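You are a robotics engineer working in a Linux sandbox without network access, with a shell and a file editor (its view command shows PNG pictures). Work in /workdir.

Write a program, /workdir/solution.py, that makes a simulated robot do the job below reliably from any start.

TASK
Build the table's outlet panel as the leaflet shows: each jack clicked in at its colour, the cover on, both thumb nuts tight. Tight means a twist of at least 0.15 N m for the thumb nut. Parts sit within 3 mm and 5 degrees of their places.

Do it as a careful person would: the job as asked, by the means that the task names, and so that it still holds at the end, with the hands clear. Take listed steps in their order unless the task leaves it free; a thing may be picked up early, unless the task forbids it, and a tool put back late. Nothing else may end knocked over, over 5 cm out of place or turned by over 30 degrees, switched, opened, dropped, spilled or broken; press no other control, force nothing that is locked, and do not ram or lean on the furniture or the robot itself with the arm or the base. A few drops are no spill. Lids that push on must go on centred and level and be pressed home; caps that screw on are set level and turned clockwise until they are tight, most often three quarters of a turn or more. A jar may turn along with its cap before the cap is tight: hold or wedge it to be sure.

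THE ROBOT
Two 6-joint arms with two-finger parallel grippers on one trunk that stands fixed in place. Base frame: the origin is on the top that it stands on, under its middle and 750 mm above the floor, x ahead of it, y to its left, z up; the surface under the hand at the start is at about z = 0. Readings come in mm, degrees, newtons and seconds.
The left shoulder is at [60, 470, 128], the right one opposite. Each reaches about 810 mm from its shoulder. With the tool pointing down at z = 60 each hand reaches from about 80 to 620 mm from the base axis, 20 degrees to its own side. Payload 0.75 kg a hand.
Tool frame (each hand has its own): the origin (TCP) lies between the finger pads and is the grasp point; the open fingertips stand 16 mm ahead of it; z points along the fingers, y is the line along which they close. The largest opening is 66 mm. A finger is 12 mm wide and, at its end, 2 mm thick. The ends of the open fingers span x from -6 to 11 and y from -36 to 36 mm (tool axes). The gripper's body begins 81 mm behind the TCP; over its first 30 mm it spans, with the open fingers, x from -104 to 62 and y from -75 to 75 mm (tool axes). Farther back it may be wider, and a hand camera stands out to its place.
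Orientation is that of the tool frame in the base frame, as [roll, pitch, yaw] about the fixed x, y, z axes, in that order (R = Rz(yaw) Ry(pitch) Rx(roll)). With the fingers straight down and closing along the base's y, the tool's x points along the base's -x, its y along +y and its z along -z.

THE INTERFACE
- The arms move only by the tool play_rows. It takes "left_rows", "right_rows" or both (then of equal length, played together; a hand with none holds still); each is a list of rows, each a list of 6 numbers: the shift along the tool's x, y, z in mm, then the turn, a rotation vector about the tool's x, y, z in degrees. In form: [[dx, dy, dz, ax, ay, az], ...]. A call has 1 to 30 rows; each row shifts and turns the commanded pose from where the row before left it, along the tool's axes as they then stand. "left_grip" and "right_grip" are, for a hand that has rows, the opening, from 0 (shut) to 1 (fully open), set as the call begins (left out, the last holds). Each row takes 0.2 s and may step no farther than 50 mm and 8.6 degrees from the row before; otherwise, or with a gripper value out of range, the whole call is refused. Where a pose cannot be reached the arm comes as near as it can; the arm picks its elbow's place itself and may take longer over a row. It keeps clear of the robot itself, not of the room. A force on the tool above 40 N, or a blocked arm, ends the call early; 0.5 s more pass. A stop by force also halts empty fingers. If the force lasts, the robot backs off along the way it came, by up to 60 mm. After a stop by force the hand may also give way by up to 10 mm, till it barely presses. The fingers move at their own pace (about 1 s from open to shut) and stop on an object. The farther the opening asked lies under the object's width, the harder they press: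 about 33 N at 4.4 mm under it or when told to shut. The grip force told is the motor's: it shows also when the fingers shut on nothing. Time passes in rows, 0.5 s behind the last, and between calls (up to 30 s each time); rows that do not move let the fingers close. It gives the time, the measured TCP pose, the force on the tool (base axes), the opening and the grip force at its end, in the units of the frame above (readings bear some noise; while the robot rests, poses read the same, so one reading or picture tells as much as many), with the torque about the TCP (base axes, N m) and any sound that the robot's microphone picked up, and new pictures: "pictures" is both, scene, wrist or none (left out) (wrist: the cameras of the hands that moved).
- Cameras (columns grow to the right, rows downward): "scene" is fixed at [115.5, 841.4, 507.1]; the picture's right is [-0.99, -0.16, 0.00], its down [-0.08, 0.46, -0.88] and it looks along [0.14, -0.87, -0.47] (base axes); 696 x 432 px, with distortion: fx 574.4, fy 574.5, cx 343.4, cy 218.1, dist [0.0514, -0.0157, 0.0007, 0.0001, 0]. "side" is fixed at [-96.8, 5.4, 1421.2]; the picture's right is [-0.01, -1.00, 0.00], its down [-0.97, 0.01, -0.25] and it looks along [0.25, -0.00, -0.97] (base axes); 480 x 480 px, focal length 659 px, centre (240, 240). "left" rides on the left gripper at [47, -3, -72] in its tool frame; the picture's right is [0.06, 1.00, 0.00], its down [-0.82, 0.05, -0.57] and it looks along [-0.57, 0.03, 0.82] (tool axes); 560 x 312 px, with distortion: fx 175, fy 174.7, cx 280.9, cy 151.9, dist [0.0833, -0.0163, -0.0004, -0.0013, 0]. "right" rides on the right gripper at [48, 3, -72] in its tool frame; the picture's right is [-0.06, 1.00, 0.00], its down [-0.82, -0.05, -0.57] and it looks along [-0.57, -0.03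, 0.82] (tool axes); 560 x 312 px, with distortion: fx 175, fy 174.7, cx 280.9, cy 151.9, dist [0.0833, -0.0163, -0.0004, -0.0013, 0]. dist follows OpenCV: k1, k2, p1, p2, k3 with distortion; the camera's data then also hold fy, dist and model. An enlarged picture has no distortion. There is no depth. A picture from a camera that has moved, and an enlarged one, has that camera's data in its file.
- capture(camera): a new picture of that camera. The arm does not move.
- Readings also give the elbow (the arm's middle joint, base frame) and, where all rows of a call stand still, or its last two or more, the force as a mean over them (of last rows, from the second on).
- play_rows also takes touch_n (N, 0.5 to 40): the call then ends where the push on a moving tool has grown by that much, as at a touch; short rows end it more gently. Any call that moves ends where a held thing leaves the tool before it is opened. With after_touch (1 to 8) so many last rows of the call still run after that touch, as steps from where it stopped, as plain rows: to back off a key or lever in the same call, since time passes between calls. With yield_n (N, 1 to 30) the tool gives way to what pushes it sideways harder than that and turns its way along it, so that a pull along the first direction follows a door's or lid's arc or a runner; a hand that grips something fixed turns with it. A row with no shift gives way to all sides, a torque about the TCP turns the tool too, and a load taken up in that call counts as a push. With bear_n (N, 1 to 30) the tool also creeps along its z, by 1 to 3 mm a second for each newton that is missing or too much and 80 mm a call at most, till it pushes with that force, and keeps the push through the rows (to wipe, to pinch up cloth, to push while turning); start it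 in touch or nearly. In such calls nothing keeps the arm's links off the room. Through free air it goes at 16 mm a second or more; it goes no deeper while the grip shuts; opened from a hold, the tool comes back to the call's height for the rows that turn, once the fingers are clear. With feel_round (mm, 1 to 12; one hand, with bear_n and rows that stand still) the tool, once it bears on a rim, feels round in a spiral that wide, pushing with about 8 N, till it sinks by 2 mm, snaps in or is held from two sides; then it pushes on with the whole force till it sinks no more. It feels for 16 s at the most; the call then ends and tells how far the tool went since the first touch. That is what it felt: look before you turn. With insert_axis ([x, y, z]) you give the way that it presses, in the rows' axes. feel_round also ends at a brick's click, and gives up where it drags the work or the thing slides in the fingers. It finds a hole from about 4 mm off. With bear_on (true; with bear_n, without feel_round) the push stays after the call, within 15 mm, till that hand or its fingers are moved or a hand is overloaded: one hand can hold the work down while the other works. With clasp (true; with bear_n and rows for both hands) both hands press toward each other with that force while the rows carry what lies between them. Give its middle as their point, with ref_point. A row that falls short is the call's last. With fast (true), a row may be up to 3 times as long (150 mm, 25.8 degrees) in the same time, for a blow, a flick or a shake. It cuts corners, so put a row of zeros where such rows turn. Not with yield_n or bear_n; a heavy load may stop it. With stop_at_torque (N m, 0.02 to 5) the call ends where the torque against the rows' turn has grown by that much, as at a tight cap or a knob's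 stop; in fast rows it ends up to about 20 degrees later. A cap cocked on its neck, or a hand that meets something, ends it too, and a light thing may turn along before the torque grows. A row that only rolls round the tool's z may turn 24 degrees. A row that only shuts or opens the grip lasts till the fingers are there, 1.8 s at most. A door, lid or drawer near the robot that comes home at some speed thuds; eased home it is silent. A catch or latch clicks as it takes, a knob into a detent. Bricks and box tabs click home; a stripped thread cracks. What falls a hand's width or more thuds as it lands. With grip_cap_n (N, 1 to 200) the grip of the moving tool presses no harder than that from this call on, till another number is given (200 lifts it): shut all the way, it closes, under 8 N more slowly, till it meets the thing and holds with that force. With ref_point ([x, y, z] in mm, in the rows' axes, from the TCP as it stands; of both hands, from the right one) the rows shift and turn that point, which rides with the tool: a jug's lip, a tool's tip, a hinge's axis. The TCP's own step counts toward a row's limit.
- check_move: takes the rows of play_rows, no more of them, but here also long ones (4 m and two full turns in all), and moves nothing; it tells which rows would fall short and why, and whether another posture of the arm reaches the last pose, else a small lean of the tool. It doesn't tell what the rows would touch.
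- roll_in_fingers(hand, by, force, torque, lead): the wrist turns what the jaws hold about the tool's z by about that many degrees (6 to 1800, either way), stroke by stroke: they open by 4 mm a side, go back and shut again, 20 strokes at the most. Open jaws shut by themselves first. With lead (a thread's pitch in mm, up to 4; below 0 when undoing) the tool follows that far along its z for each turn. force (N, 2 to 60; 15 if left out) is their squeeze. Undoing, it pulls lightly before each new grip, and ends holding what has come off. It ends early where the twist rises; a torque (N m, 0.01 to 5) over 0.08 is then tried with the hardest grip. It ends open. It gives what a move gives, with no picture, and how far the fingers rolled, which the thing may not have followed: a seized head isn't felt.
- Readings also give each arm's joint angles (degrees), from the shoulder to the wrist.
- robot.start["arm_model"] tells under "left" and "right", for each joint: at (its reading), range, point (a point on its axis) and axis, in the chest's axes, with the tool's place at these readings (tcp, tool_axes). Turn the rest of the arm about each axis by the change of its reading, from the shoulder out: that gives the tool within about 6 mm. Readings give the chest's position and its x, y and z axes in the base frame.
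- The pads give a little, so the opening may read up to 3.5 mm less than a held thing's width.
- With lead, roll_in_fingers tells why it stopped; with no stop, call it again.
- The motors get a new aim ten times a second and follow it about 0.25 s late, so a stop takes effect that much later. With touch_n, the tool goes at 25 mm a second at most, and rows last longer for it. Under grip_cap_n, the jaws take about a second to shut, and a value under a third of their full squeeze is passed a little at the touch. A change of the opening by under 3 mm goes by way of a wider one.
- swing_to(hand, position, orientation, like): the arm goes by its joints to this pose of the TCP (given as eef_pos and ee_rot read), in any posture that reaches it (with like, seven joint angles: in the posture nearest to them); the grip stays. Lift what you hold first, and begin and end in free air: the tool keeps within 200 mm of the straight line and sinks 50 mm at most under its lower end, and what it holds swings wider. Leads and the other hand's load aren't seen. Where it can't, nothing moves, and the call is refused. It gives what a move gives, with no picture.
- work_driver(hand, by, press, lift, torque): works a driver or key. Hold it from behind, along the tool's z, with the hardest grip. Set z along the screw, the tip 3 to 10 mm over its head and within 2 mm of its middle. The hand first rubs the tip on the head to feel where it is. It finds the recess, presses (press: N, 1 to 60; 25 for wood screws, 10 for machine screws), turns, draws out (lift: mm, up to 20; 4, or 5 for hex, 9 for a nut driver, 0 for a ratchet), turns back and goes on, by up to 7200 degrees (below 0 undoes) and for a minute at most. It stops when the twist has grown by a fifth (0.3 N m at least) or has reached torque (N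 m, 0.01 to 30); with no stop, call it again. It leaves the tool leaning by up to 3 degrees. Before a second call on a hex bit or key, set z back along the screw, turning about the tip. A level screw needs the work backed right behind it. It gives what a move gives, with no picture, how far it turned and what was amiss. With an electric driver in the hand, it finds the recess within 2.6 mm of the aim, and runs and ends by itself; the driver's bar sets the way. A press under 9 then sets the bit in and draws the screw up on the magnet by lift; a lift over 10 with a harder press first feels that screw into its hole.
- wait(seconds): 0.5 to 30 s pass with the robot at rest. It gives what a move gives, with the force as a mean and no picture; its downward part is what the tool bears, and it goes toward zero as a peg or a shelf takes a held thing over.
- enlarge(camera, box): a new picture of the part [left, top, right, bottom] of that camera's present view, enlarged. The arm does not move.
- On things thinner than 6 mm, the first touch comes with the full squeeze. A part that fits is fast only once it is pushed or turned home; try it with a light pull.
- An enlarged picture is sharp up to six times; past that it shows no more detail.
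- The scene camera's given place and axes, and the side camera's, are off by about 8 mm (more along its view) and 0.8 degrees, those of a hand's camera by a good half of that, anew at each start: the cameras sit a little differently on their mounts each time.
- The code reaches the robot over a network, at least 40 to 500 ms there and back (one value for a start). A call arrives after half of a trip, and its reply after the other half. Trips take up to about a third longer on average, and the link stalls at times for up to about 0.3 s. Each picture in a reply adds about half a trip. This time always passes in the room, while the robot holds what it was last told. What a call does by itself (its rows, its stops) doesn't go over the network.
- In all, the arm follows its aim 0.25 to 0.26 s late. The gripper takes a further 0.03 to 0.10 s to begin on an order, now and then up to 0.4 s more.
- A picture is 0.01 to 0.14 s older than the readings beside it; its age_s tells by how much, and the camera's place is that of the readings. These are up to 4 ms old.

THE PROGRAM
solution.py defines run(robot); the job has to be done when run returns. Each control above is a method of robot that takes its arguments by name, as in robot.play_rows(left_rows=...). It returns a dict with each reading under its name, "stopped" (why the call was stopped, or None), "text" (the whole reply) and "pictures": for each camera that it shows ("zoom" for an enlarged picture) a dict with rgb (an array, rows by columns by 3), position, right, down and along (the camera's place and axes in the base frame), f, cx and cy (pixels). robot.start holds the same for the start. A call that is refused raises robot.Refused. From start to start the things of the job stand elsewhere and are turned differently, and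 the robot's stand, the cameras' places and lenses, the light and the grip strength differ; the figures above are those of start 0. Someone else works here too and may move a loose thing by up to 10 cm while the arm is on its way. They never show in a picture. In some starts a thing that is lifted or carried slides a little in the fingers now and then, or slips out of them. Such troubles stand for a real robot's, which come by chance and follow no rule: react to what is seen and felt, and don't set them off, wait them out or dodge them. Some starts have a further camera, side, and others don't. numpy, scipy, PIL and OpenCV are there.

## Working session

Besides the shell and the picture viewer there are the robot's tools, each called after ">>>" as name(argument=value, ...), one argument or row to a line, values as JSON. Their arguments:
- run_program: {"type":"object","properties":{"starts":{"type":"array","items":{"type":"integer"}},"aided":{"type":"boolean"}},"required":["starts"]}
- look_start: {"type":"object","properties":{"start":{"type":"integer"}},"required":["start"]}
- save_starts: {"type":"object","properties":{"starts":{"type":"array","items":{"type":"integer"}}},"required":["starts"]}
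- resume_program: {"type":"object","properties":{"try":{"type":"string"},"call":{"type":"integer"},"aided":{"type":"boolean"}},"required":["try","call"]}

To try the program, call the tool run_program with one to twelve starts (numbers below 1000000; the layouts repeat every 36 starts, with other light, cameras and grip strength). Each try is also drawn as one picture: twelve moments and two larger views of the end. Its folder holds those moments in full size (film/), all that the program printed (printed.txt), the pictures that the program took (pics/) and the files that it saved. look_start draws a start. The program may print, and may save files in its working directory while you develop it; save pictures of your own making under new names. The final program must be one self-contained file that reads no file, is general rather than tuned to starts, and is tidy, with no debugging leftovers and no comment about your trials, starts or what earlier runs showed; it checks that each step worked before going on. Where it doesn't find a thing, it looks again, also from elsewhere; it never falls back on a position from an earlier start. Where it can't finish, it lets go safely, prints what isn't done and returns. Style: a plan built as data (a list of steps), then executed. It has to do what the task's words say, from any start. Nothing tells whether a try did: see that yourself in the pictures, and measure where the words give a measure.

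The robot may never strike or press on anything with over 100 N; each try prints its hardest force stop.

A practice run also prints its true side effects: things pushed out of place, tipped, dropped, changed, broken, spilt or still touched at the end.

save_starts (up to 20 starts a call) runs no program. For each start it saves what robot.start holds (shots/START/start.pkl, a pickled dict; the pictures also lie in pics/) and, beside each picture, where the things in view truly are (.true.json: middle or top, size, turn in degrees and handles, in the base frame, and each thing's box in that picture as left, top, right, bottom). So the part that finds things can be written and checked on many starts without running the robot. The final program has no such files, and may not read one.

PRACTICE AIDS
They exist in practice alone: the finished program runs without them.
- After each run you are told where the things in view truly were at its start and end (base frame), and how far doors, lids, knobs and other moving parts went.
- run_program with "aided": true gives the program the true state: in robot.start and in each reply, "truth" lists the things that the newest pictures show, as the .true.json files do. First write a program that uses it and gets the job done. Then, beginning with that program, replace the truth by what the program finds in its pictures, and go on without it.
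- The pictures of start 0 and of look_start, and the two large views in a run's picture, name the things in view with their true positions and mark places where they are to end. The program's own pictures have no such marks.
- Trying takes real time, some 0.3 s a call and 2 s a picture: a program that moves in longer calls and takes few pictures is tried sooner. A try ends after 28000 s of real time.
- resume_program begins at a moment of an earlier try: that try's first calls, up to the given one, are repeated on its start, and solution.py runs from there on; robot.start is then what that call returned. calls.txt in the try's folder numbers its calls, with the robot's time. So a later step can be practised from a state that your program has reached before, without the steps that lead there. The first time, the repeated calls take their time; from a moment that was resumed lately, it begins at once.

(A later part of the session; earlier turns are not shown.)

```bash
cd /workdir; cat src/k_fit.py; cat dev/t128.py; ls runs | tail -20
```

```text
# ---------------------------------------------------------------- fitting the parts

NUT_TORQUE, NUT_PITCH, NUT_SINK, NUT_GRIP, ROLL_RANGE = 0.22, 1.0, 4.7, 5.5, 155.0
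NUDGES = np.array(list(product(np.linspace(-2, 2, 21), repeat=2)))


def bell(offsets, width):
    return np.exp(-0.5 * norm(offsets / width) ** 2)


class Odds:
    """Where a way in most likely is, given the tries that missed it; nudge is the best next aim, off the seat.

    A hand that presses on a rim gives way outward, so the way in is sought on the inward side."""

    def __init__(self, play, hold, inward, whim):
        self.play, self.inward = play, inward
        self.odds = bell((NUDGES - 0.3 * inward / play - whim) @ levelled(hold)[:2, :2], (0.7, 0.5))
        self.nudge = self.best_nudge()

    def best_nudge(self):
        return pose((*(self.play * NUDGES[(bell(NUDGES[:, None] - NUDGES, 0.6) @ self.odds).argmax()]), 0))

    def missed_at(self, reached):
        for miss in (reached[:2, 3] + 0.8 * self.inward, self.nudge[:2, 3]):
            self.odds *= 1 - 0.45 * bell(NUDGES - miss / self.play, 0.6)
        self.nudge = self.best_nudge()


class Fitter(Handler):
    """The actions of the plan. Each takes a thing, the base that it goes on, and its seat in the base's frame."""

    def __init__(self, robot):
        super().__init__(robot)
        self.jacks = []

    def sight(self, view, base, shift=1.0):
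        """Measures where the panel lies in the frame of the arm that took this view."""
        below = apply(inv(self.chassis.T), self.busy.tool[:3, 3]) * (1, 1, 0)
        spread = spread_of((shift, shift, 1.5), (0.3, 0.3, shift / 4), below)
        others = self.around(view, self.chassis, *(thing for thing in self.things if thing.fitted))
        T, found, _ = fit(view, self.panel(), levelled(self.chassis.T), spread, others, searches=2 + (shift > 2))
        note("  chassis", "%.2f" % found, step_of(inv(levelled(self.chassis.T)) @ T))
        if found < 0.4:
            raise Trouble("the chassis is not where it was")
        self.shift_panel(T)
        if base is not self.chassis:
            spread = spread_of((0.6, 0.6, 0.2), (0.2, 0.2, 0.7))
            T, found, _ = fit(view, base.shape, base.T, spread, self.around(view, base), searches=1)
            note("  base", "%.2f" % found, step_of(inv(base.T) @ T))
            base.T = T if found > 0.4 else base.T

    def offset(self, goal):
        """The held thing's pose in the frame of its goal."""
        return inv(goal) @ self.busy.tool @ inv(self.hold)

    def miss(self, goal):
        """How far the held thing's foot is at most from lying over its goal."""
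        size = self.held.shape.size * (self.held.name != "nut")
        corners = np.array([(x, y, 0) for x in (-0.5, 0.5) for y in (-0.5, 0.5)]) * size
        note("  miss", step_of(self.offset(goal)))
        return abs(apply(self.offset(goal), corners) - corners)[:, :2].max()

    def line_up(self, base, seat, far, least):
        """Brings the held thing close over its seat; tells whether the pictures show it there."""
        arm, kind = self.busy, KINDS[self.held.name]
        for attempt in range(7):
            arm.settle_on(raised(base.T @ seat @ self.hold, kind.height), max(24, kind.clear + 5 - kind.height))
            view = arm.picture()
            if self.feel_hold(view.together_with(far)) < least:
                return False
            self.sight(view, base)
            if self.offset(base.T @ seat)[2, 3] > kind.height + 6:
                return False
            if self.miss(base.T @ seat) < (0.65 if kind.height < 40 else 0.9) + 0.15 * attempt:
                return True
        return False

    def sinks(self, goal, gates):
        """Lowers the held thing gate by gate, so that it never bears hard on a rim; tells whether it passed all."""
        arm = self.busy
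        for aim, limit in gates:
            arm.move(raised(goal @ self.hold, aim), 3)
            if arm.opening < self.grasp.width / 2:
                raise Trouble(f"the {self.held.name} left the fingers")
            if self.offset(goal)[2, 3] > limit:
                return False
        return True

    def goes_in(self, base, aim):
        """One try at the way in: whether the held thing got home, or None if it could not be lined up."""
        kind = KINDS[self.held.name]
        far, near, clearest = self.hover(base.T @ aim, kind.clear + 8)
        if clearest < 0.5:
            return None
        self.sight(near, base, 2.5)
        return self.sinks(base.T @ aim, kind.gates) if self.line_up(base, aim, far, max(clearest - 0.25, 0.5)) else None

    def lower_into(self, base, seat, holds=lambda: True):
        """Brings the held thing down into its seat, until it is home and holds there."""
        arm, name, goal, blind = self.busy, self.held.name, base.T @ seat, 0
        inward = (inv(goal) @ arm.drawn_in(goal, 1))[:2, 3]
        odds = Odds(KINDS[name].play, self.hold, inward, self.dice.normal(0, 0.1 * min(self.tries, 4), 2))
        for _ in range(8 if lean_of(self.hold) > 163 else 4):
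            home = self.goes_in(base, seat @ odds.nudge)
            note("down", name, odds.nudge[:2, 3], step_of(self.offset(base.T @ seat)), arm.reply[arm.hand + "_force"], home)
            if home is not None:
                odds.missed_at(self.offset(base.T @ seat))
            if home and holds():
                return
            arm.must(arm.lift())
            blind += home is None
            if blind == 3:
                break
        raise Trouble(f"the {name} does not go in")

    def check_seat(self, thing, base, seat):
        """Marks the thing as fitted if a picture shows it in its seat.

        The thin barrier is looked at from its broad side, which shows whether one of its ends stands on a wall."""
        thin = thing.name == "barrier"
        view = thin and self.look_at(apply(base.T @ seat, (0, 0, 16)), 140, self.busy, slant=35, box=NEAR_BOX)
        view, thing.T = view or self.busy.picture(), base.T @ seat
        self.sight(view, base, 2.5)
        leaning = [base.T @ seat @ step((0, 0, abs(roll) / 3, roll, 0, 0)) for roll in ((0, -15, 15) if thin else (0,))]
        thing.T = max(leaning, key=lambda T: examine(view, thing.name, T, 1.5, 1, self.around(view, thing)).score)
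        self.expect(view, thing, 2.5, 2)
        off = step_of(inv(base.T @ seat) @ thing.T)
        note("SEATED", thing.name, off)
        if norm(off[:2]) > 3 or abs(off[2]) > 3.3 or norm(off[3:]) > 4.5:
            raise Trouble(f"the {thing.name} is not in its seat")
        thing.T, thing.fitted = base.T @ seat, True

    def insert(self, thing, base, seat):
        if not thing.fitted:
            seat = self.fetch(thing, base, seat)
            self.lower_into(base, seat)
            self.let_go()
            self.check_seat(thing, base, seat)
        self.secure_jacks()

    def jiggle(self, T, width, reach):
        """Circles round T with the fingers loosely astride a thing, to slide it off a rim that it is caught on."""
        arm = self.busy
        arm.hold_still(3, opening=width + 5)
        stops = [pose(reach * about_z(yaw_of(T) + angle)[:, 0]) @ T for angle in np.r_[0:360:30, 360:-1:-30]] + [T]
        arm.must(arm.follow(*((arm.joints_for(stop, arm.wish[5]), 4) for stop in stops)))

    def settles(self, base, seat):
        """Lets the held thing loose on its stud and jiggles it; takes it again unless a picture shows it down."""
        arm, thing = self.busy, self.held
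        arm.ease()
        for reach in (6, 7, 8):
            self.jiggle(raised(base.T @ seat @ self.hold, 4), self.grasp.width, reach)
            view = arm.picture()
            self.sight(view, base, 2.5)
            fits = [examine(view, thing.name, raised(base.T @ seat, z), 1, 1, self.around(view, thing)) for z in (0, 4, 8)]
            note("loose", reach, ["%.2f" % t.score for t in fits], step_of(inv(base.T @ seat) @ max(fits, key=lambda t: t.score).T))
            if (inv(base.T @ seat) @ max(fits, key=lambda t: t.score).T)[2, 3] < 3:
                return True
        arm.must(arm.move(raised(base.T @ seat @ self.hold, 8), 4))
        arm.hold_still(1, opening=0)
        arm.hold_still(2)
        return False

    def thread_on(self, thing, base, seat):
        """Lowers a block over its stud, and settles it in its bay."""
        if not thing.fitted:
            seat = self.fetch(thing, base, seat)
            self.lower_into(base, seat, lambda: self.settles(base, seat))
            self.let_go()
            self.check_seat(thing, base, seat)
        self.secure_jacks()

    def gap_under(self, view, cover, x):
        """How far above its seat the view shows the cover to be, at this place along the chassis."""
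        inside, turns = self.panel(without=cover), (0.3, 0.05, 0.2)
        below = fit(view, inside, self.chassis.T, spread_of((1, 1, 2), turns, (x, 0, 30)), [(cover.shape, cover.T)])[0]
        guess = raised(below, COVER_FOOT + 2)
        seen = fit(view, cover.shape, guess, spread_of((1, 1, 2.5), turns, (x, 0, 20)), [(inside, below)])[0]
        note("GAP", x, apply(inv(below) @ seen, (x, 0, 0))[2] - COVER_FOOT, round(lean_of(self.busy.tool) - 180), round(yaw_of(inv(below) @ self.busy.tool)))
        return apply(inv(below) @ seen, (x, 0, 0))[2] - COVER_FOOT

    def bed_down(self, cover, base, x):
        """Jiggles the cover at this place along it, as long as a close view shows it caught on a module there."""
        holds = [holding(heading, tilt, (x, 0, COVER_FOOT + 12)) for heading in (0, 180) for tilt in range(-30, 31, 5)]
        room, width = self.room(cover), cover.shape.size[1]
        arm, hold = min(product(self.arms, holds), key=lambda pair: (
            posture(pair[0], base.T @ pair[1]) + room.cost(base.T @ pair[1], FULL_OPENING) - lean_of(pair[1])))
        self.use(arm)
        arm.travel(arm.joints_for(raised(base.T @ hold, 65)), opening=FULL_OPENING)
        for reach in (6, 7, 8, None):
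            arm.settle_on(raised(base.T @ hold, 32), 20, opening=FULL_OPENING)
            view = arm.picture()
            self.sight(view, base, 2.5)
            if self.gap_under(view, cover, x) < 2.1:
                return
            if reach:
                arm.must(arm.move(base.T @ hold, 5))
                self.jiggle(base.T @ hold, width, reach)
        cover.fitted = False
        raise Trouble("the cover stays caught on a module")

    def put_on(self, thing, base, seat):
        """Fits the cover, and sees that both its ends are down."""
        self.insert(thing, base, seat)
        for x in (-115, 115):
            self.bed_down(thing, base, x)

    def jacks_fast(self):
        """Whether every jack in its port was heard to click in, and none to pop out again."""
        heard = "".join(arm.heard for arm in self.arms)
        return heard.count("snap") - heard.count("pop") >= len(self.jacks)

    def push_until_click(self, T):
        """Leads the tool ever farther beyond T, so that it pushes ever harder, until no click is missing."""
        arm = self.busy
        for beyond in (0, 5, 10):
            stopped = arm.move(raised(T, -beyond), 3)
            note("push", beyond, step_of(inv(T) @ arm.tool)[:3], arm.reply[arm.hand + "_force"], arm.heard)
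            if stopped or self.jacks_fast():
                break

    def press(self, thing):
        """Presses on a jack's top with both fingertips."""
        top, options = raised(inv(self.chassis.T) @ thing.T, thing.shape.size[2]), []
        for arm, heading, tilt in product(self.arms, (0, 180), range(-30, 31, 5)):
            hold = holding(heading, tilt, np.zeros(3))
            lowest = min((apply(hold, (FINGER_X + x, 0, FINGER_TIP)) for x in (-5, 5)), key=lambda p: p[2])
            T = top @ pose(-lowest * (0.7 if tilt else 0, 0, 1)) @ hold
            options.append((posture(arm, self.chassis.T @ T) + abs(tilt) / 3 + 5 * (arm is not self.busy), arm, T))
        _, arm, T = min(options, key=lambda option: option[0])
        note("PRESS", thing.name)
        self.use(arm)
        arm.travel(arm.joints_for(raised(self.chassis.T @ T, 40)), opening=10.6)
        self.sight(arm.picture(), self.chassis, 2.5)
        for _ in range(2):
            arm.settle_on(raised(self.chassis.T @ T, 12), 20)
        self.push_until_click(raised(self.chassis.T @ T, -4))
        arm.must(arm.lift())
        arm.hold_still(3, opening=30)

    def secure_jacks(self):
        """Presses the jacks, the latest first, while a click is missing; tells whether all are then fast."""
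        for jack in self.jacks[::-1]:
            if not self.jacks_fast():
                self.press(jack)
        return self.jacks_fast()

    def click_in(self, thing, base, seat):
        if not thing.fitted:
            seat = self.fetch(thing, base, seat)
            self.lower_into(base, seat)
            thing.T, thing.fitted = base.T @ seat, True
            self.jacks.append(thing)
            self.push_until_click(raised(thing.T @ self.hold, -4))
            self.let_go()
        if not (self.secure_jacks() or self.secure_jacks()):
            thing.fitted = False
            self.jacks.remove(thing)
            raise Trouble(f"the {thing.name} did not click in")

    def twist(self):
        """Turns the held nut clockwise through the wrist's range; tells whether it resisted as a tight one does."""
        arm = self.busy
        stopped = arm.follow((np.r_[arm.wish[:5], ROLL_RANGE], 40), stop_at_torque=NUT_TORQUE)
        note("twist", arm.q[5], step_of(inv(self.chassis.T @ flat(np.sign(apply(inv(self.chassis.T), arm.tool[:3, 3])[0]) * STUD_X, 0, COVER_TOP)) @ arm.tool @ pose((0, 0, FINGER_TIP)))[:3], arm.reply[arm.hand + "_force"], arm.reply[arm.hand + "_ft_torque"][2] * 100, (stopped or "")[:60])
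        return "torque" in stopped if stopped else arm.reply[arm.hand + "_ft_torque"][2] > NUT_TORQUE

    def pull(self):
        """Leads the tool a little way up; returns the force that holds it back, the joints' friction included."""
        arm = self.busy
        arm.follow((arm.joints_for(raised(arm.tool, 10), arm.q[5]), 3))
        return -arm.hold_still(3)[arm.hand + "_mean force"][2]

    def spare_reach(self, T):
        """How much farther out than on a nut at T a hand that points down could still work, up to 20 mm."""
        def works(arm, farther):
            tool = pose(apply(T, (0, 0, FINGER_TIP + 10)), down(arm.bearing(T[:3, 3])[0]))
            return np.isfinite(posture(arm, arm.drawn_in(tool, -farther)))

        return next((farther for farther in range(20, -100, -2) if any(works(arm, farther) for arm in self.arms)), -100)

    def draw_near(self, base, seat):
        """Takes the panel by its cover and swings it a little about its other end, to bring this seat within reach."""
        pivot = flat(-seat[0, 3], 0, 0)
        swings = [pivot @ flat(0, 0, 0, angle) @ inv(pivot) for angle in sorted(range(-12, 13), key=abs)]
        swing = max(swings, key=lambda swing: self.spare_reach(base.T @ swing @ seat))
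        cover = self.part_for("cover", base.T)
        on_base = inv(base.T) @ cover.T
        grasp = next((grasp for grasp in grasps(self.arms, cover, cover.T, self.room(cover), True)
                      if np.isfinite(posture(grasp.arm, base.T @ swing @ on_base @ grasp.hold))), None)
        note("DRAW", self.spare_reach(base.T @ seat), yaw_of(swing))
        if grasp is None:
            raise Trouble("the stud is out of reach")
        self.pick(cover, grasp)
        goal, cover.T = levelled(cover.T) @ inv(on_base) @ swing @ on_base, base.T @ on_base
        grasp.arm.must(grasp.arm.move(goal @ grasp.hold, 3))
        self.shift_panel(base.T @ swing)
        self.let_go()
        self.find_panel()

    def start_nut(self, thing, base, seat):
        """Sets a nut on its stud and gives it a first turn, until a light pull shows that the thread has taken it."""
        start = self.fetch(thing, base, raised(seat, STUD_TOP - COVER_TOP - NUT_SINK))
        arm = self.busy
        start = start @ flat(0, 0, 0, arm.joints_for(base.T @ start @ self.hold)[5] + ROLL_RANGE)
        far = self.hover(base.T @ start, 20)[0]
        self.sight(far, base, 2.5)
        stud = base.T @ levelled(seat)
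        seen, found, _ = fit(far, STUD, stud, spread_of((0.8, 0.8, 0.3), 0.01), searches=1)
        note("stud", "%.2f" % found, step_of(inv(stud) @ seen)[:3])
        start = pose((*(inv(stud) @ seen)[:2, 3] * 0.8 * (found > 0.45), 0)) @ start
        friction = self.pull()

        def holds():
            arm.move(raised(arm.tool_at(arm.wish), -3), 3)
            self.twist()
            wander = norm(self.offset(base.T @ start)[:2, 3])
            drag = self.pull() - friction
            note("THREAD", wander, drag, friction)
            if wander < 3.5 and drag > 3.5:
                return True
            arm.follow((np.r_[arm.joints_for(raised(arm.tool, 1))[:5], -ROLL_RANGE - 14], 40))
            if wander > 3.5:
                raise Trouble("the nut missed its stud and may sit crooked in the fingers")
            return False

        self.lower_into(base, start, holds)
        thing.T, thing.fitted = raised(base.T @ start, -NUT_PITCH), True
        self.let_go()

    def regrip(self, thing, base, seat):
        """Takes the nut on its stud anew, with the wrist turned back; returns how high it stands above its seat."""
        arm = self.busy
        hold = holding(0, 0, (0, 0, NUT_GRIP)) @ pose((FINGER_X, 0, 0))
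        hold = flat(0, 0, 0, arm.joints_for(base.T @ seat @ hold)[5] + ROLL_RANGE) @ hold
        arm.travel(arm.joints_for(raised(base.T @ seat @ hold, 50), -ROLL_RANGE), opening=36)
        for attempt in range(4):
            arm.settle_on(raised(base.T @ seat @ hold, 18), 20)
            view = arm.picture()
            self.sight(view, base, 1 if attempt else 3)
            miss = step_of(inv(raised(base.T @ seat @ hold, 18)) @ arm.tool)
            if norm(miss[:2]) < 1:
                break
        T, found, _ = fit(view, thing.shape, thing.T, spread_of((0.8, 0.8, 2), 0.3))
        height = (inv(base.T @ seat) @ T)[2, 3]
        note("regrip", attempt, miss[:3], "%.2f" % found, height)
        if found < 0.4:
            raise Trouble("the nut is not seen on its stud")
        arm.must(arm.move(base.T @ seat @ hold, 4))
        arm.hold_still(1, opening=0)
        arm.hold_still(1)
        thing.T = raised(base.T @ seat, max(height - NUT_PITCH, 0))
        self.held, self.grasp = thing, Grasp(arm, hold, thing.shape.size[0], 36, 0)
        return height

    def tighten(self, thing, base, seat):
        """Turns a started nut stroke by stroke, until it is down and has stopped two strokes running."""
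        self.use(min(self.arms, key=lambda arm: arm.bearing((base.T @ seat)[:3, 3])[1]))
        stops = 0
        for _ in range(14):
            height = self.regrip(thing, base, seat)
            stops = stops + 1 if self.twist() and height < 3.5 else 0
            self.let_go()
            if stops == 2:
                thing.T = base.T @ seat
                return
        raise Trouble("the nut does not get tight")

    def part_for(self, name, place):
        """The part of that name that already sits at this place, or else a loose one, which may have to be looked for."""
        usable = [t for t in self.things if t.name == name and (not t.fitted or norm(t.T[:2, 3] - place[:2, 3]) < 10)]
        if not usable:
            usable = [Thing(name, place)]
            self.find_again(usable[0])
            self.things += usable
        return max(usable, key=lambda thing: thing.fitted)

    def recover(self, thing):
        """Frees the hand after a trouble, and finds the panel and the thing again."""
        self.free_hand()
        self.find_panel()
        if thing and (not thing.fitted or thing.name == "nut"):
            view = self.look_at(thing.middle, 200, slant=15) if thing.fitted or self.tries % 3 else None
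            if not (view and self.relocate(view, thing, 4, 4, 0.45 if thing.fitted else 0.6 - 0.02 * self.tries)):
                self.find_again(thing)
            elif thing.name == "nut" and not thing.fitted:
                thing.ends_known = thing.askew

    def screw_on(self, thing, base, seat):
        if self.spare_reach(base.T @ seat) < 4:
            self.draw_near(base, seat)
        if not thing.fitted:
            self.start_nut(thing, base, seat)
        self.tighten(thing, base, seat)

    def carry_out(self, action, part, base, seat):
        base, thing = next(thing for thing in [self.chassis] + self.things if thing.name == base), None
        for self.tries in range(9):
            try:
                if self.tries:
                    self.recover(thing)
                thing = self.part_for(part, base.T @ flat(*seat))
                return action(self, thing, base, flat(*seat))
            except (Trouble, self.robot.Refused) as trouble:
                print(f"Trouble: {trouble}.")
                note("TROUBLE", trouble)
        raise Trouble(f"the {part} could not be fitted")

    def withdraw(self):
        """Lets go of anything still held, and takes both hands well clear."""
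        for action in [self.free_hand] * (self.busy is not None) + [arm.park for arm in self.arms]:
            for _ in range(2):
                try:
                    action()
                    break
                except (Trouble, self.robot.Refused) as trouble:
                    print(f"Trouble: {trouble}.")
from ds import *
b,L,C=bench('037_start71','15'); print(b.chassis.T[:3,3],yaw_of(b.chassis.T),b.leaflet.__dict__)
b.clutter=lambda p:0.; b.permits=lambda g,T:True; b.things=[t for t in b.things if t.fitted]
b.leaflet.foot=600
t=Thing('nut',flat(345,-505,2.5)); b.things.append(t)
for x in range(372,392,2):
    b.shift_panel(flat(x,-162,b.chassis.T[2,3],-90)); G=b.chassis.T@flat(-STUD_X,0,COVER_TOP); goals=[G@flat(0,0,0,a) for a in (0,120,240)]
    g,goal,last=b.route(t,goals,0)
    print(x,round(b.spare_reach(G),1),g and (g.arm.hand,last,goal[:2,3]))
038_start63
038_start64
038_start66
038_start67
039_start63
039_start64
039_start65
039_start66
040_start108
040_start111
040_start114
040_start117
040_start120
040_start123
040_start126
040_start129
040_start132
040_start140
040_start141
040_start143
```

```bash
cd /workdir; cat src/z_plan.py; cat dev/sub.py; cat dev/build.sh dev/final.sh; cat dev/e20.py | head -80
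```

```text
# ---------------------------------------------------------------- the plan

Step = namedtuple("Step", "action part base seat")
PLAN = [
    Step(Fitter.insert, "barrier", "chassis", (0, 0, BAY_FLOOR)),
    Step(Fitter.insert, "mains", "chassis", (-124.4, 0, BAY_FLOOR)),
    Step(Fitter.insert, "mains", "chassis", (-76.9, 0, BAY_FLOOR)),
    Step(Fitter.insert, "fuse", "chassis", (-40.65, 0, BAY_FLOOR)),
    Step(Fitter.insert, "charger", "chassis", (-15.65, 0, BAY_FLOOR)),
    Step(Fitter.insert, "video", "chassis", (15.65, 0, BAY_FLOOR)),
    Step(Fitter.insert, "blank", "chassis", (135.65, 0, BAY_FLOOR)),
    Step(Fitter.insert, "white carrier", "chassis", (51.9, 0, BAY_FLOOR)),
    Step(Fitter.insert, "black carrier", "chassis", (99.4, 0, BAY_FLOOR)),
    Step(Fitter.click_in, "red jack", "white carrier", (-PORT_X, PORT_Y, PORT_FLOOR)),
    Step(Fitter.click_in, "yellow jack", "white carrier", (PORT_X, PORT_Y, PORT_FLOOR)),
    Step(Fitter.click_in, "blue jack", "black carrier", (-PORT_X, PORT_Y, PORT_FLOOR)),
    Step(Fitter.click_in, "green jack", "black carrier", (PORT_X, PORT_Y, PORT_FLOOR)),
    Step(Fitter.thread_on, "end block", "chassis", (STUD_X, 0, BAY_FLOOR)),
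    Step(Fitter.thread_on, "end block", "chassis", (-STUD_X, 0, BAY_FLOOR)),
    Step(Fitter.put_on, "cover", "chassis", (0, 0, COVER_FOOT)),
    Step(Fitter.screw_on, "nut", "chassis", (STUD_X, 0, COVER_TOP)),
    Step(Fitter.screw_on, "nut", "chassis", (-STUD_X, 0, COVER_TOP)),
]


def run(robot):
    fitter, left_to_do = Fitter(robot), list(PLAN)
    try:
        fitter.calibrate()
        fitter.find_all([step.part for step in PLAN])
        while left_to_do:
            fitter.carry_out(*left_to_do[0])
            left_to_do.pop(0)
        print("The outlet panel is built.")
    except Exception as trouble:
        note("FAIL", traceback.format_exc()[-1500:])
        print(f"Stopped: {trouble}. Not fitted: {', '.join(step.part for step in left_to_do)}.")
    fitter.withdraw()
SUB={63:[15,16],64:[15,17],65:[15,16],66:[15,17]}
FLIP={71:(17,180),63:(16,180),64:(17,180),65:(16,180),66:(17,180),67:(16,90),68:(9,180),69:(3,180),70:(13,180)}
DROP={}
PER_STEP=420; LIMIT=9; PROFILE=[]
def flip(b,t,want):
    for k in range(6):
        if lean_of(t.T)>want-30: return
        room=b.room(t); ways=[rests(t.name,True)[i][0] for i in ((1,2) if t.upright else (3,))]
        spots=list(islice(b.spots(t),3)); ch=b.choices(t,room,False)
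        if not t.upright: ch=[g._replace(hold=pose((0,0,2.0)-3.5*t.T[2,:3])@g.hold) for g in ch]
        stops=[flat(x,y,0,yaw)@w for (x,y) in spots for yaw in range(0,360,30) for w in ways]
        c,g,stop=b.best_from(t.T,ch,stops,room)
        if not g:
            way=inv(underside(t.shape,t.T))
            mids=list(islice((s for s in (flat(x,y,0,yaw)@way for x,y in spots for yaw in range(0,360,30)) if best_route(grasps(b.arms,t,s,room,False),stops,room)[1]),4))
            c,g,stop=b.best_from(t.T,ch,mids,room)
        note('FLIP',k,lean_of(t.T),stop is not None and lean_of(stop))
        if not g: return
        b.pick(t,g); g.arm.must(g.arm.lift()); b.set_down(stop)
_pf=Fitter.part_for
def _part(b,name,place):
    t=_pf(b,name,place); i,want=FLIP[start_no()]
    if name==PLAN[i].part and not hasattr(b,'hid'):
        b.hid=1
        try: flip(b,t,want)
        except Trouble as e: note('FLIPFAIL',e); b.free_hand()
        note('FLIPPED',lean_of(t.T)); t.T=flat(*(t.middle[:2]+(20,15)),0); b.find_again(t)
    return t
Fitter.part_for=_part
Fitter.tighten=lambda b,*a:note('WOULD TIGHTEN')
#!/bin/bash
cd /workdir; python3 - "$@" <<'P'
import glob,sys
parts=[open(f).read().rstrip('\n') for f in sorted(glob.glob('src/[a-z]*_*.py'))+['dev/logger.py']+['dev/'+a for a in sys.argv[1:]]]
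s='import os\nos.environ["OMP_NUM_THREADS"]=os.environ["OPENBLAS_NUM_THREADS"]="1"\n'+'\n\n\n'.join(parts)+'\n'
compile(s,'s','exec'); open('solution.py','w').write(s)
P
date
#!/bin/bash
cd /workdir; python3 - <<'P'
import glob,re,ast
parts=[open(f).read().rstrip('\n') for f in sorted(glob.glob('src/[a-z]*_*.py'))]
s='\n'.join(l for l in '\n\n\n'.join(parts).split('\n') if not re.match(r'\s*note\(',l))+'\n'
compile(s,'s','exec'); assert not re.search(r'\bnote\(|traceback|pickle|open\(|truth',s)
open('solution.py','w').write(s); print(len(s.split('\n')),'lines; longest',max(map(len,s.split('\n'))))
P
date
_run=run; _co=Fitter.carry_out; CAP=[10**9,0]; T0=time.time()
class Cap(Exception): pass
_ga0=Proxy.__getattr__
def _capped(s,name):
    if s.n>CAP[0] or (CAP[0]<10**9 and time.time()-T0>LIMIT*60): CAP[0]=10**9; raise Cap('cap')
    return _ga0(s,name)
Proxy.__getattr__=_capped
def _carry(b,*step):
    i=PLAN.index(Step(*step))
    if i==0: dump(b,'cal')
    if i in SUB.get(start_no(),range(18)):
        CAP[0]=PX[0].n+PER_STEP
        try: _co(b,*step)
        except (Cap,Trouble) as t:
            CAP[0]=10**9; print('GAVE UP',i,t); note('GAVEUP',i,t); CAP[1]+=1
            if CAP[1]>2 or time.time()-T0>LIMIT*60: raise
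            b.withdraw()
        CAP[0]=10**9; dump(b,i)
Fitter.carry_out=_carry
def run(robot):
    import resource
    robot=Proxy(robot); t0=time.time()
    import cProfile; pr=cProfile.Profile(time.process_time) if start_no() in PROFILE else None
    try: pr.runcall(_run,robot) if pr else _run(robot)
    finally:
        if pr: pr.dump_stats('prof.out')
        print('t',robot.t,round(time.time()-t0),round(time.process_time()),resource.getrusage(0).ru_maxrss//1000,'MB'); save()
```

```bash
cd /workdir; grep -l DRAW runs/*/notes.txt; grep -A14 DRAW runs/037_start71/notes.txt | head -60; cat runs/040_start143/printed.txt | head -30; ls runs/040_start143; cat src/h_plan.py
```

```text
runs/031_start49/notes.txt
runs/031_start55/notes.txt
runs/032_start49/notes.txt
runs/032_start55/notes.txt
runs/037_start71/notes.txt
243 430 DRAW -4 9.0
245 438 reloc cover 0.94 [ 0.3 -0.  -0.4 -0.6 -0.1  0. ]
247 441 reloc cover 0.65 [-0.  -0.5  0.3 -0.2  0.   0. ]
249 444 reloc cover 0.81 [-0.   0.5  0.2  1.5  0.2 -0. ]
249 444 over [-0.3 -0.1 -0.9 -1.3  0.1  0.2]
252 450 shut 49.9 51.0 [ 0.4 -0.2  1.5 -0.1  0.3 -0.1]
260 466 panel ['0.18', '0.88'] [ 2.2 24.8 -0.4 -0.   0.1 -8.9]
260 466 ROUTE nut left -13 24.1 7 False [166.4 -13.7] lean 77 90 
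265 483 reloc nut 0.53 [ 0.6 -0.2  2.7  0.  -0.3  0. ]
267 487 reloc nut 0.54 [-0.4  1.4  1.2  0.8 -0.   0. ]
267 487 over [ 1.5 -0.6  0.3 -0.1 -0.6 -0. ]
269 490 reloc nut 0.46 [ 0.9  1.5  0.3  0.5 -0.2  0.1]
269 490 over [ 0.3 -0.6  1.3  0.2 -0.8 -0.4]
272 495 shut 14.6 24.1 [ 0.8 -0.1  0.7  0.1  0.1  0.1]
277 504   wide 0.38 0.54 [ 0.1  0.3  3.1 -0.  -0.   0. ]
--
336 617 DRAW -4 9.0
338 625 reloc cover 0.94 [ 0.7 -0.5 -0.4 -0.2 -0.2  0.1]
340 629 reloc cover 0.75 [-0.  -0.7  0.3 -0.7  0.1  0. ]
342 632 reloc cover 0.81 [-0.   0.8  0.5  2.2  0.  -0. ]
342 632 over [-1.9  0.7 -0.7 -2.1 -0.2 -0.2]
344 636 reloc cover 0.79 [-0.   0.2  0.1  0.6  0.   0. ]
344 636 over [ 1.6 -0.9 -0.1 -0.5  0.3  0.1]
346 639 reloc cover 0.83 [-0.  -0.1 -0.   0.   0.1 -0. ]
346 639 over [ 1.4 -0.8  0.2 -0.1 -0.   0.1]
348 642 reloc cover 0.84 [-0.  -0.1 -0.  -0.   0.   0.1]
348 642 over [ 0.3  0.2  0.6 -0.1  0.1  0. ]
351 648 shut 49.9 51.0 [-0.6 -0.1 -0.4  0.2 -0.1  0. ]
359 663 panel ['0.19', '0.87'] [ 2.3 25.2 -0.4  0.9 -0.2 -8.7]
362 668 reloc nut 0.00 [ 0.7 -0.4  0.5  0.  -0.1 -0. ]
362 668 TROUBLE the nut is not where it was expected
--
395 730 DRAW -4 9.0
397 737 reloc cover 0.93 [-0.2 -1.1 -0.4 -0.3 -0.1  0.1]
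399 741 reloc cover 0.85 [-0.  -0.5  0.6 -0.8  0.  -0. ]
401 744 reloc cover 0.77 [ 0.1  1.1  2.   2.3 -0.4 -0. ]
401 744 over [-0.9  1.   2.6 -2.4 -0.3 -0.2]
403 748 reloc cover 0.79 [-0.1 -0.3 -1.4  0.7  0.6 -0. ]
403 748 over [ 0.3 -2.3 -3.8 -0.2  0.4  0. ]
405 751 reloc cover 0.78 [-0.   0.1 -0.2  0.1  0.   0. ]
405 751 over [-0.1 -0.1 -0.7 -0.3 -0.   0.2]
408 757 shut 49.9 51.0 [-0.1  0.   1.2 -0.2 -0.1  0.1]
416 772 panel ['0.18', '0.87'] [ 1.2 24.3 -0.3  1.  -0.1 -8.6]
419 777 reloc nut 0.00 [-0.9 -0.6  0.5  0.  -0.1 -0. ]
419 777 TROUBLE the nut is not where it was expected
426 787 panel ['0.82', '0.82'] [ 0.2 -0.4 -0.5  0.9 -0.1 -0.1]
448 834 fallen nut [165.3 -13.5   5.3] 0.84 0.76 0.58 98 False
--
577 1019 DRAW -2 8.0
579 1027 reloc cover 0.92 [ 0.9 -0.7 -0.4 -0.2 -0.1  0. ]
581 1030 reloc cover 0.79 [-0.  -0.5  0.5 -0.2  0.1  0. ]
583 1034 reloc cover 0.79 [-0.   0.6  0.6  2.2  0.   0. ]
583 1034 over [-1.1 -0.4 -0.8 -2.2 -0.2 -0.1]
585 1037 reloc cover 0.83 [-0.   0.3 -0.1  0.3  0.1 -0. ]
585 1037 over [ 0.6 -0.2 -0.4  0.1  0.3 -0.1]
588 1043 shut 50.0 51.0 [ 0.6  0.2  1.4 -0.   0.2 -0. ]
596 1058 panel ['0.24', '0.87'] [ 1.9 23.7 -0.2  1.  -0.2 -7.9]
599 1062 reloc nut 0.00 [-0.7 -1.7  0.5  0.1 -0.2 -0. ]
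599 1062 TROUBLE the nut is not where it was expected
606 1073 panel ['0.78', '0.77'] [ 0.2 -1.2 -0.6  0.1 -0.1 -0. ]
Trouble: there is no way to take the nut.
Trouble: there is no way to take the nut.
Trouble: there is no way to take the nut.
Trouble: there is no way to take the nut.
Trouble: there is no way to take the nut.
Trouble: there is no way to take the nut.
Trouble: there is no way to take the nut.
Trouble: there is no way to take the nut.
Trouble: there is no way to take the nut.
Stopped: the nut could not be fitted. Not fitted: nut.
calls.txt
film
film.png
pics
printed.txt
solution.py
# ---------------------------------------------------------------- choosing grasps

# tip: how high the fingertips hold the part for fitting it; across: the axes along which they may close then,
# with their costs; turns: the turns under which it is the same; slide: how it may shift and turn in the fingers.
# clear: the height above its seat at which it clears all else; play: how roomy the way in is; height: where above
# its seat it is lined up; gates: the heights (aim, limit) that it must then sink to, one after the other.
Kind = namedtuple("Kind", "tip across turns slide clear play height gates")
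MODULE = Kind(17, {1: 0}, (0, 180), (3, 0.3, 3, 0.4, 5, 0.4), 40, 1.0, 17, ((4, 7.5), (-2, 4)))
JACK = MODULE._replace(tip=21.5, across={1: 0, 0: 5}, clear=20, height=23, gates=((10, 13.5), (-2, 10)))
KINDS = dict.fromkeys(("mains", "fuse", "charger", "video", "blank"), MODULE) | {
    "white carrier": MODULE._replace(turns=(0,)), "black carrier": MODULE._replace(turns=(0,)),
    "barrier": MODULE._replace(across={0: 0, 1: 25}, clear=16),
    "end block": MODULE._replace(clear=48, height=51, gates=((37, 41), (28, 31.5), (7, 13))),
    "red jack": JACK, "yellow jack": JACK, "blue jack": JACK, "green jack": JACK,
    "cover": Kind(8, {1: 0}, (0, 180), (3, 0.3, 1, 0.3, 2, 0.4), 36, 1.0, 28, ((14, 17.5), (7, 10.5), (-3, 3.7))),
    "nut": Kind(3, {1: 0}, (0, 120, 240), (2.5, 0.3, 1, 0.2, 0.2, 0.2), 7, 1.5, 10, ((-1, 7),))}

TRAY_FLOOR, FAR_OFF = 5.0, 610.0
Grasp = namedtuple("Grasp", "arm hold width opening cost square", defaults=(True,))


def corners_of(shape, T):
    return apply(T, shape.corners.reshape(-1, 3))


def boxes_of(thing):
    """(pose, low corner, high corner) of the box round a thing, or of each bar of the cover."""
    lo, hi = thing.shape.lo, thing.shape.hi
    return [(thing.T, *bar) for bar in zip(lo, hi)] if thing.name == "cover" else [(thing.T, lo.min(0), hi.max(0))]


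class Room:
    """What stands on the table, as boxes, to keep the hands clear of."""
    AMPLE = 40.0

    def __init__(self, things, chassis, arms):
        boxes = [solid for thing in things for solid in boxes_of(thing)]
        boxes += [(chassis, (-187, -25.5, 0), (187, 25.5, BAY_TOP)), (chassis, (-187, -46, 0), (187, 46, BAY_FLOOR))]
        boxes += [(chassis, (x - 3, -3, 0), (x + 3, 3, STUD_TOP)) for x in (-STUD_X, STUD_X)]
        boxes += [(np.eye(4), (-45, -45, 0), (45, 45, 600)), (np.eye(4), (-58, -58, 0), (58, 58, 60))]
        self.middles = np.array([apply(T, np.add(lo, hi) / 2) for T, lo, hi in boxes])
        self.axes = np.array([T[:3, :3] for T, _, _ in boxes])
        self.halves = np.array([np.subtract(hi, lo) / 2 for _, lo, hi in boxes])
        self.spans = (abs(self.axes) @ self.halves[..., None])[..., 0] + self.AMPLE
        self.shoulders = [arm.kin.shoulder[:2] for arm in arms]
        self.leaflet = arms[0].leaflet

    def gap(self, points):
        """How near these points come to anything, if that is less than ample."""
        near = np.all((self.middles - self.spans < points.max(0)) & (self.middles + self.spans > points.min(0)), 1)
        beyond = abs(self.axes[near].transpose(0, 2, 1) @ (points.T - self.middles[near, :, None])) - self.halves[near, :, None]
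        gaps = [(norm(np.maximum(beyond, 0), 1) + np.minimum(beyond.max(1), 0)).min(initial=self.AMPLE),
                2 * points[:, 2].min() + 2]
        for at in self.shoulders:
            out = np.hypot(*(points[:, :2] - at).T)
            gaps += [np.maximum(out - 98, points[:, 2] - 20).min(), out.min() - 55]
        return min(gaps)

    def cost(self, tool, opening):
        """Grows as the hand comes near anything; infinite where it would touch."""
        points = hand_points(opening)
        world, body = apply(tool, points), points[:, 2] < -60
        gap = min(self.gap(world[~body]), self.gap(world[body]) - 4)
        return np.inf if gap < 0.5 else 60 / gap + max(self.leaflet.depth(tool), 0) / 1.5


def holding(heading, tilt, tip):
    """The tool's pose in a part's frame, with the fingertips' middle at tip."""
    R = down(heading, tilt)
    return pose(tip - R @ (FINGER_X, 0, FINGER_TIP), R)


def posture(arm, T):
    """The cost of working at this tool pose and coming down on it."""
    low, high = arm.joints_for(T), arm.joints_for(raised(T, min(max(122 - T[2, 3], 52), 85)))
    if not (arm.reaches(low) and arm.reaches(high) and abs(low[5] - high[5]) < 90 and low[4] > 20):
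        return np.inf
    return max(0, 58 - low[2]) / 2 + max(0, abs(low[5]) - 150) / 2


def underside(shape, T):
    """In the part's frame: the middle of the side that it rests on at T, with z pointing up from there."""
    up = np.sign(T[2, :3]) * (np.arange(3) == abs(T[2, :3]).argmax())
    level = np.eye(3)[np.flatnonzero(up == 0)[0]]
    return pose((0, 0, shape.size[2] / 2) - up * shape.size / 2, np.c_[level, np.cross(up, level), up])


def squared(shape, T):
    """The nearest pose in which the part rests flat on the table or a tray."""
    foot = T @ underside(shape, T)
    return flat(*foot[:2, 3], np.clip(foot[2, 3], 0, TRAY_FLOOR), yaw_of(foot)) @ inv(underside(shape, T))


def grasps(arms, thing, T, room, fitting):
    """The ways to take the thing at T, best first: for fitting it, or else for moving or tipping it."""
    size, kind, found = thing.shape.size, KINDS[thing.name], []
    frame, axes, tilts, headings = np.eye(4), kind.across, range(-35, 36, 5), (0, 180)
    if not fitting:
        frame = underside(thing.shape, T)
        size, axes = abs(frame[:3, :3].T @ size), {0: 0, 1: 0}
        tilts = (0, 10, -10, 20, -20, 30, -30, 40, -40, 45, -45, 50, -50)
    if thing.name == "nut" and fitting:
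        tilts, headings = (0,), range(0, 360, 30)
    for axis, heading, tilt in product(axes, headings, tilts):
        if size[axis] > FULL_OPENING - 10:
            continue
        height = kind.tip if lean_of(T) < 30 and abs(tilt) < 40 else max(size[2] / 2 - 3, 1.5)
        hold = frame @ holding(heading + 90 * (axis == 0), tilt, (0, 0, height + 5 * abs(np.sin(np.radians(tilt)))))
        if thing.name == "nut" and fitting:
            hold = hold @ pose((FINGER_X, 0, 0))
        elif thing.name == "nut" and lean_of(T) > 135:
            hold = pose(hold[:3, 2] * (5, 5, 0)) @ hold
        by_its_ends = abs(hold[2, 1]) > 0.7
        price = {size[axis] + play: room.cost(T @ hold, size[axis] + play) + extra + 40 * by_its_ends
                 for play, extra in ((14, 0), (7, 6))}
        opening = min(price, key=price.get)
        for arm in arms if np.isfinite(price[opening]) else ():
            cost = posture(arm, T @ hold) + price[opening] + (tilt ** 2 / 12 if fitting else abs(tilt) / 3) + axes[axis]
            if np.isfinite(cost):
                found.append(Grasp(arm, hold, size[axis], opening, cost))
    return sorted(found, key=lambda g: g.cost)


def skew_grasps(arms, thing, room):
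    """Ways to take a thing across its corners that stands too near an arm's foot, or too far off, to be taken square."""
    arm, found = min(arms, key=lambda a: a.bearing(thing.middle)[1]), []
    frame = flat(*thing.middle[:2], 0, arm.bearing(thing.middle)[0])
    corners = apply(inv(frame), corners_of(thing.shape, thing.T))
    (outer, _, top), width = corners.max(0), np.ptp(corners[:, 1])
    tilts = (20, 30) if arm.cramped(thing.T) else (-30, -40, -50, -60) if arm.bearing(thing.middle)[1] > FAR_OFF else ()
    for tilt, share, play in product(tilts, (0, 0.25, 0.5), (8, 4)):
        T = frame @ holding(0, tilt, (np.sign(tilt) * share * outer, 0, 0.6 * top))
        opening = min(width + play, FULL_OPENING)
        cost = posture(arm, T) + room.cost(T, opening) + 40 * share - play
        found += [Grasp(arm, inv(thing.T) @ T, width, opening, cost, False)] * bool(np.isfinite(cost))
    return sorted(found, key=lambda g: g.cost)


def best_route(choices, goals, room, permits=lambda grasp: True):
    """The cheapest (cost, grasp, goal) that takes a thing to one of the goals."""
    best = (np.inf, None, None)
    for grasp in choices:
        for goal in goals if grasp.cost < best[0] else ():
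            cost = grasp.cost + posture(grasp.arm, goal @ grasp.hold)
            if cost < best[0]:
                cost += room.cost(goal @ grasp.hold, grasp.width + 7)
                best = (cost, grasp, goal) if cost < best[0] and permits(grasp) else best
    return best
```

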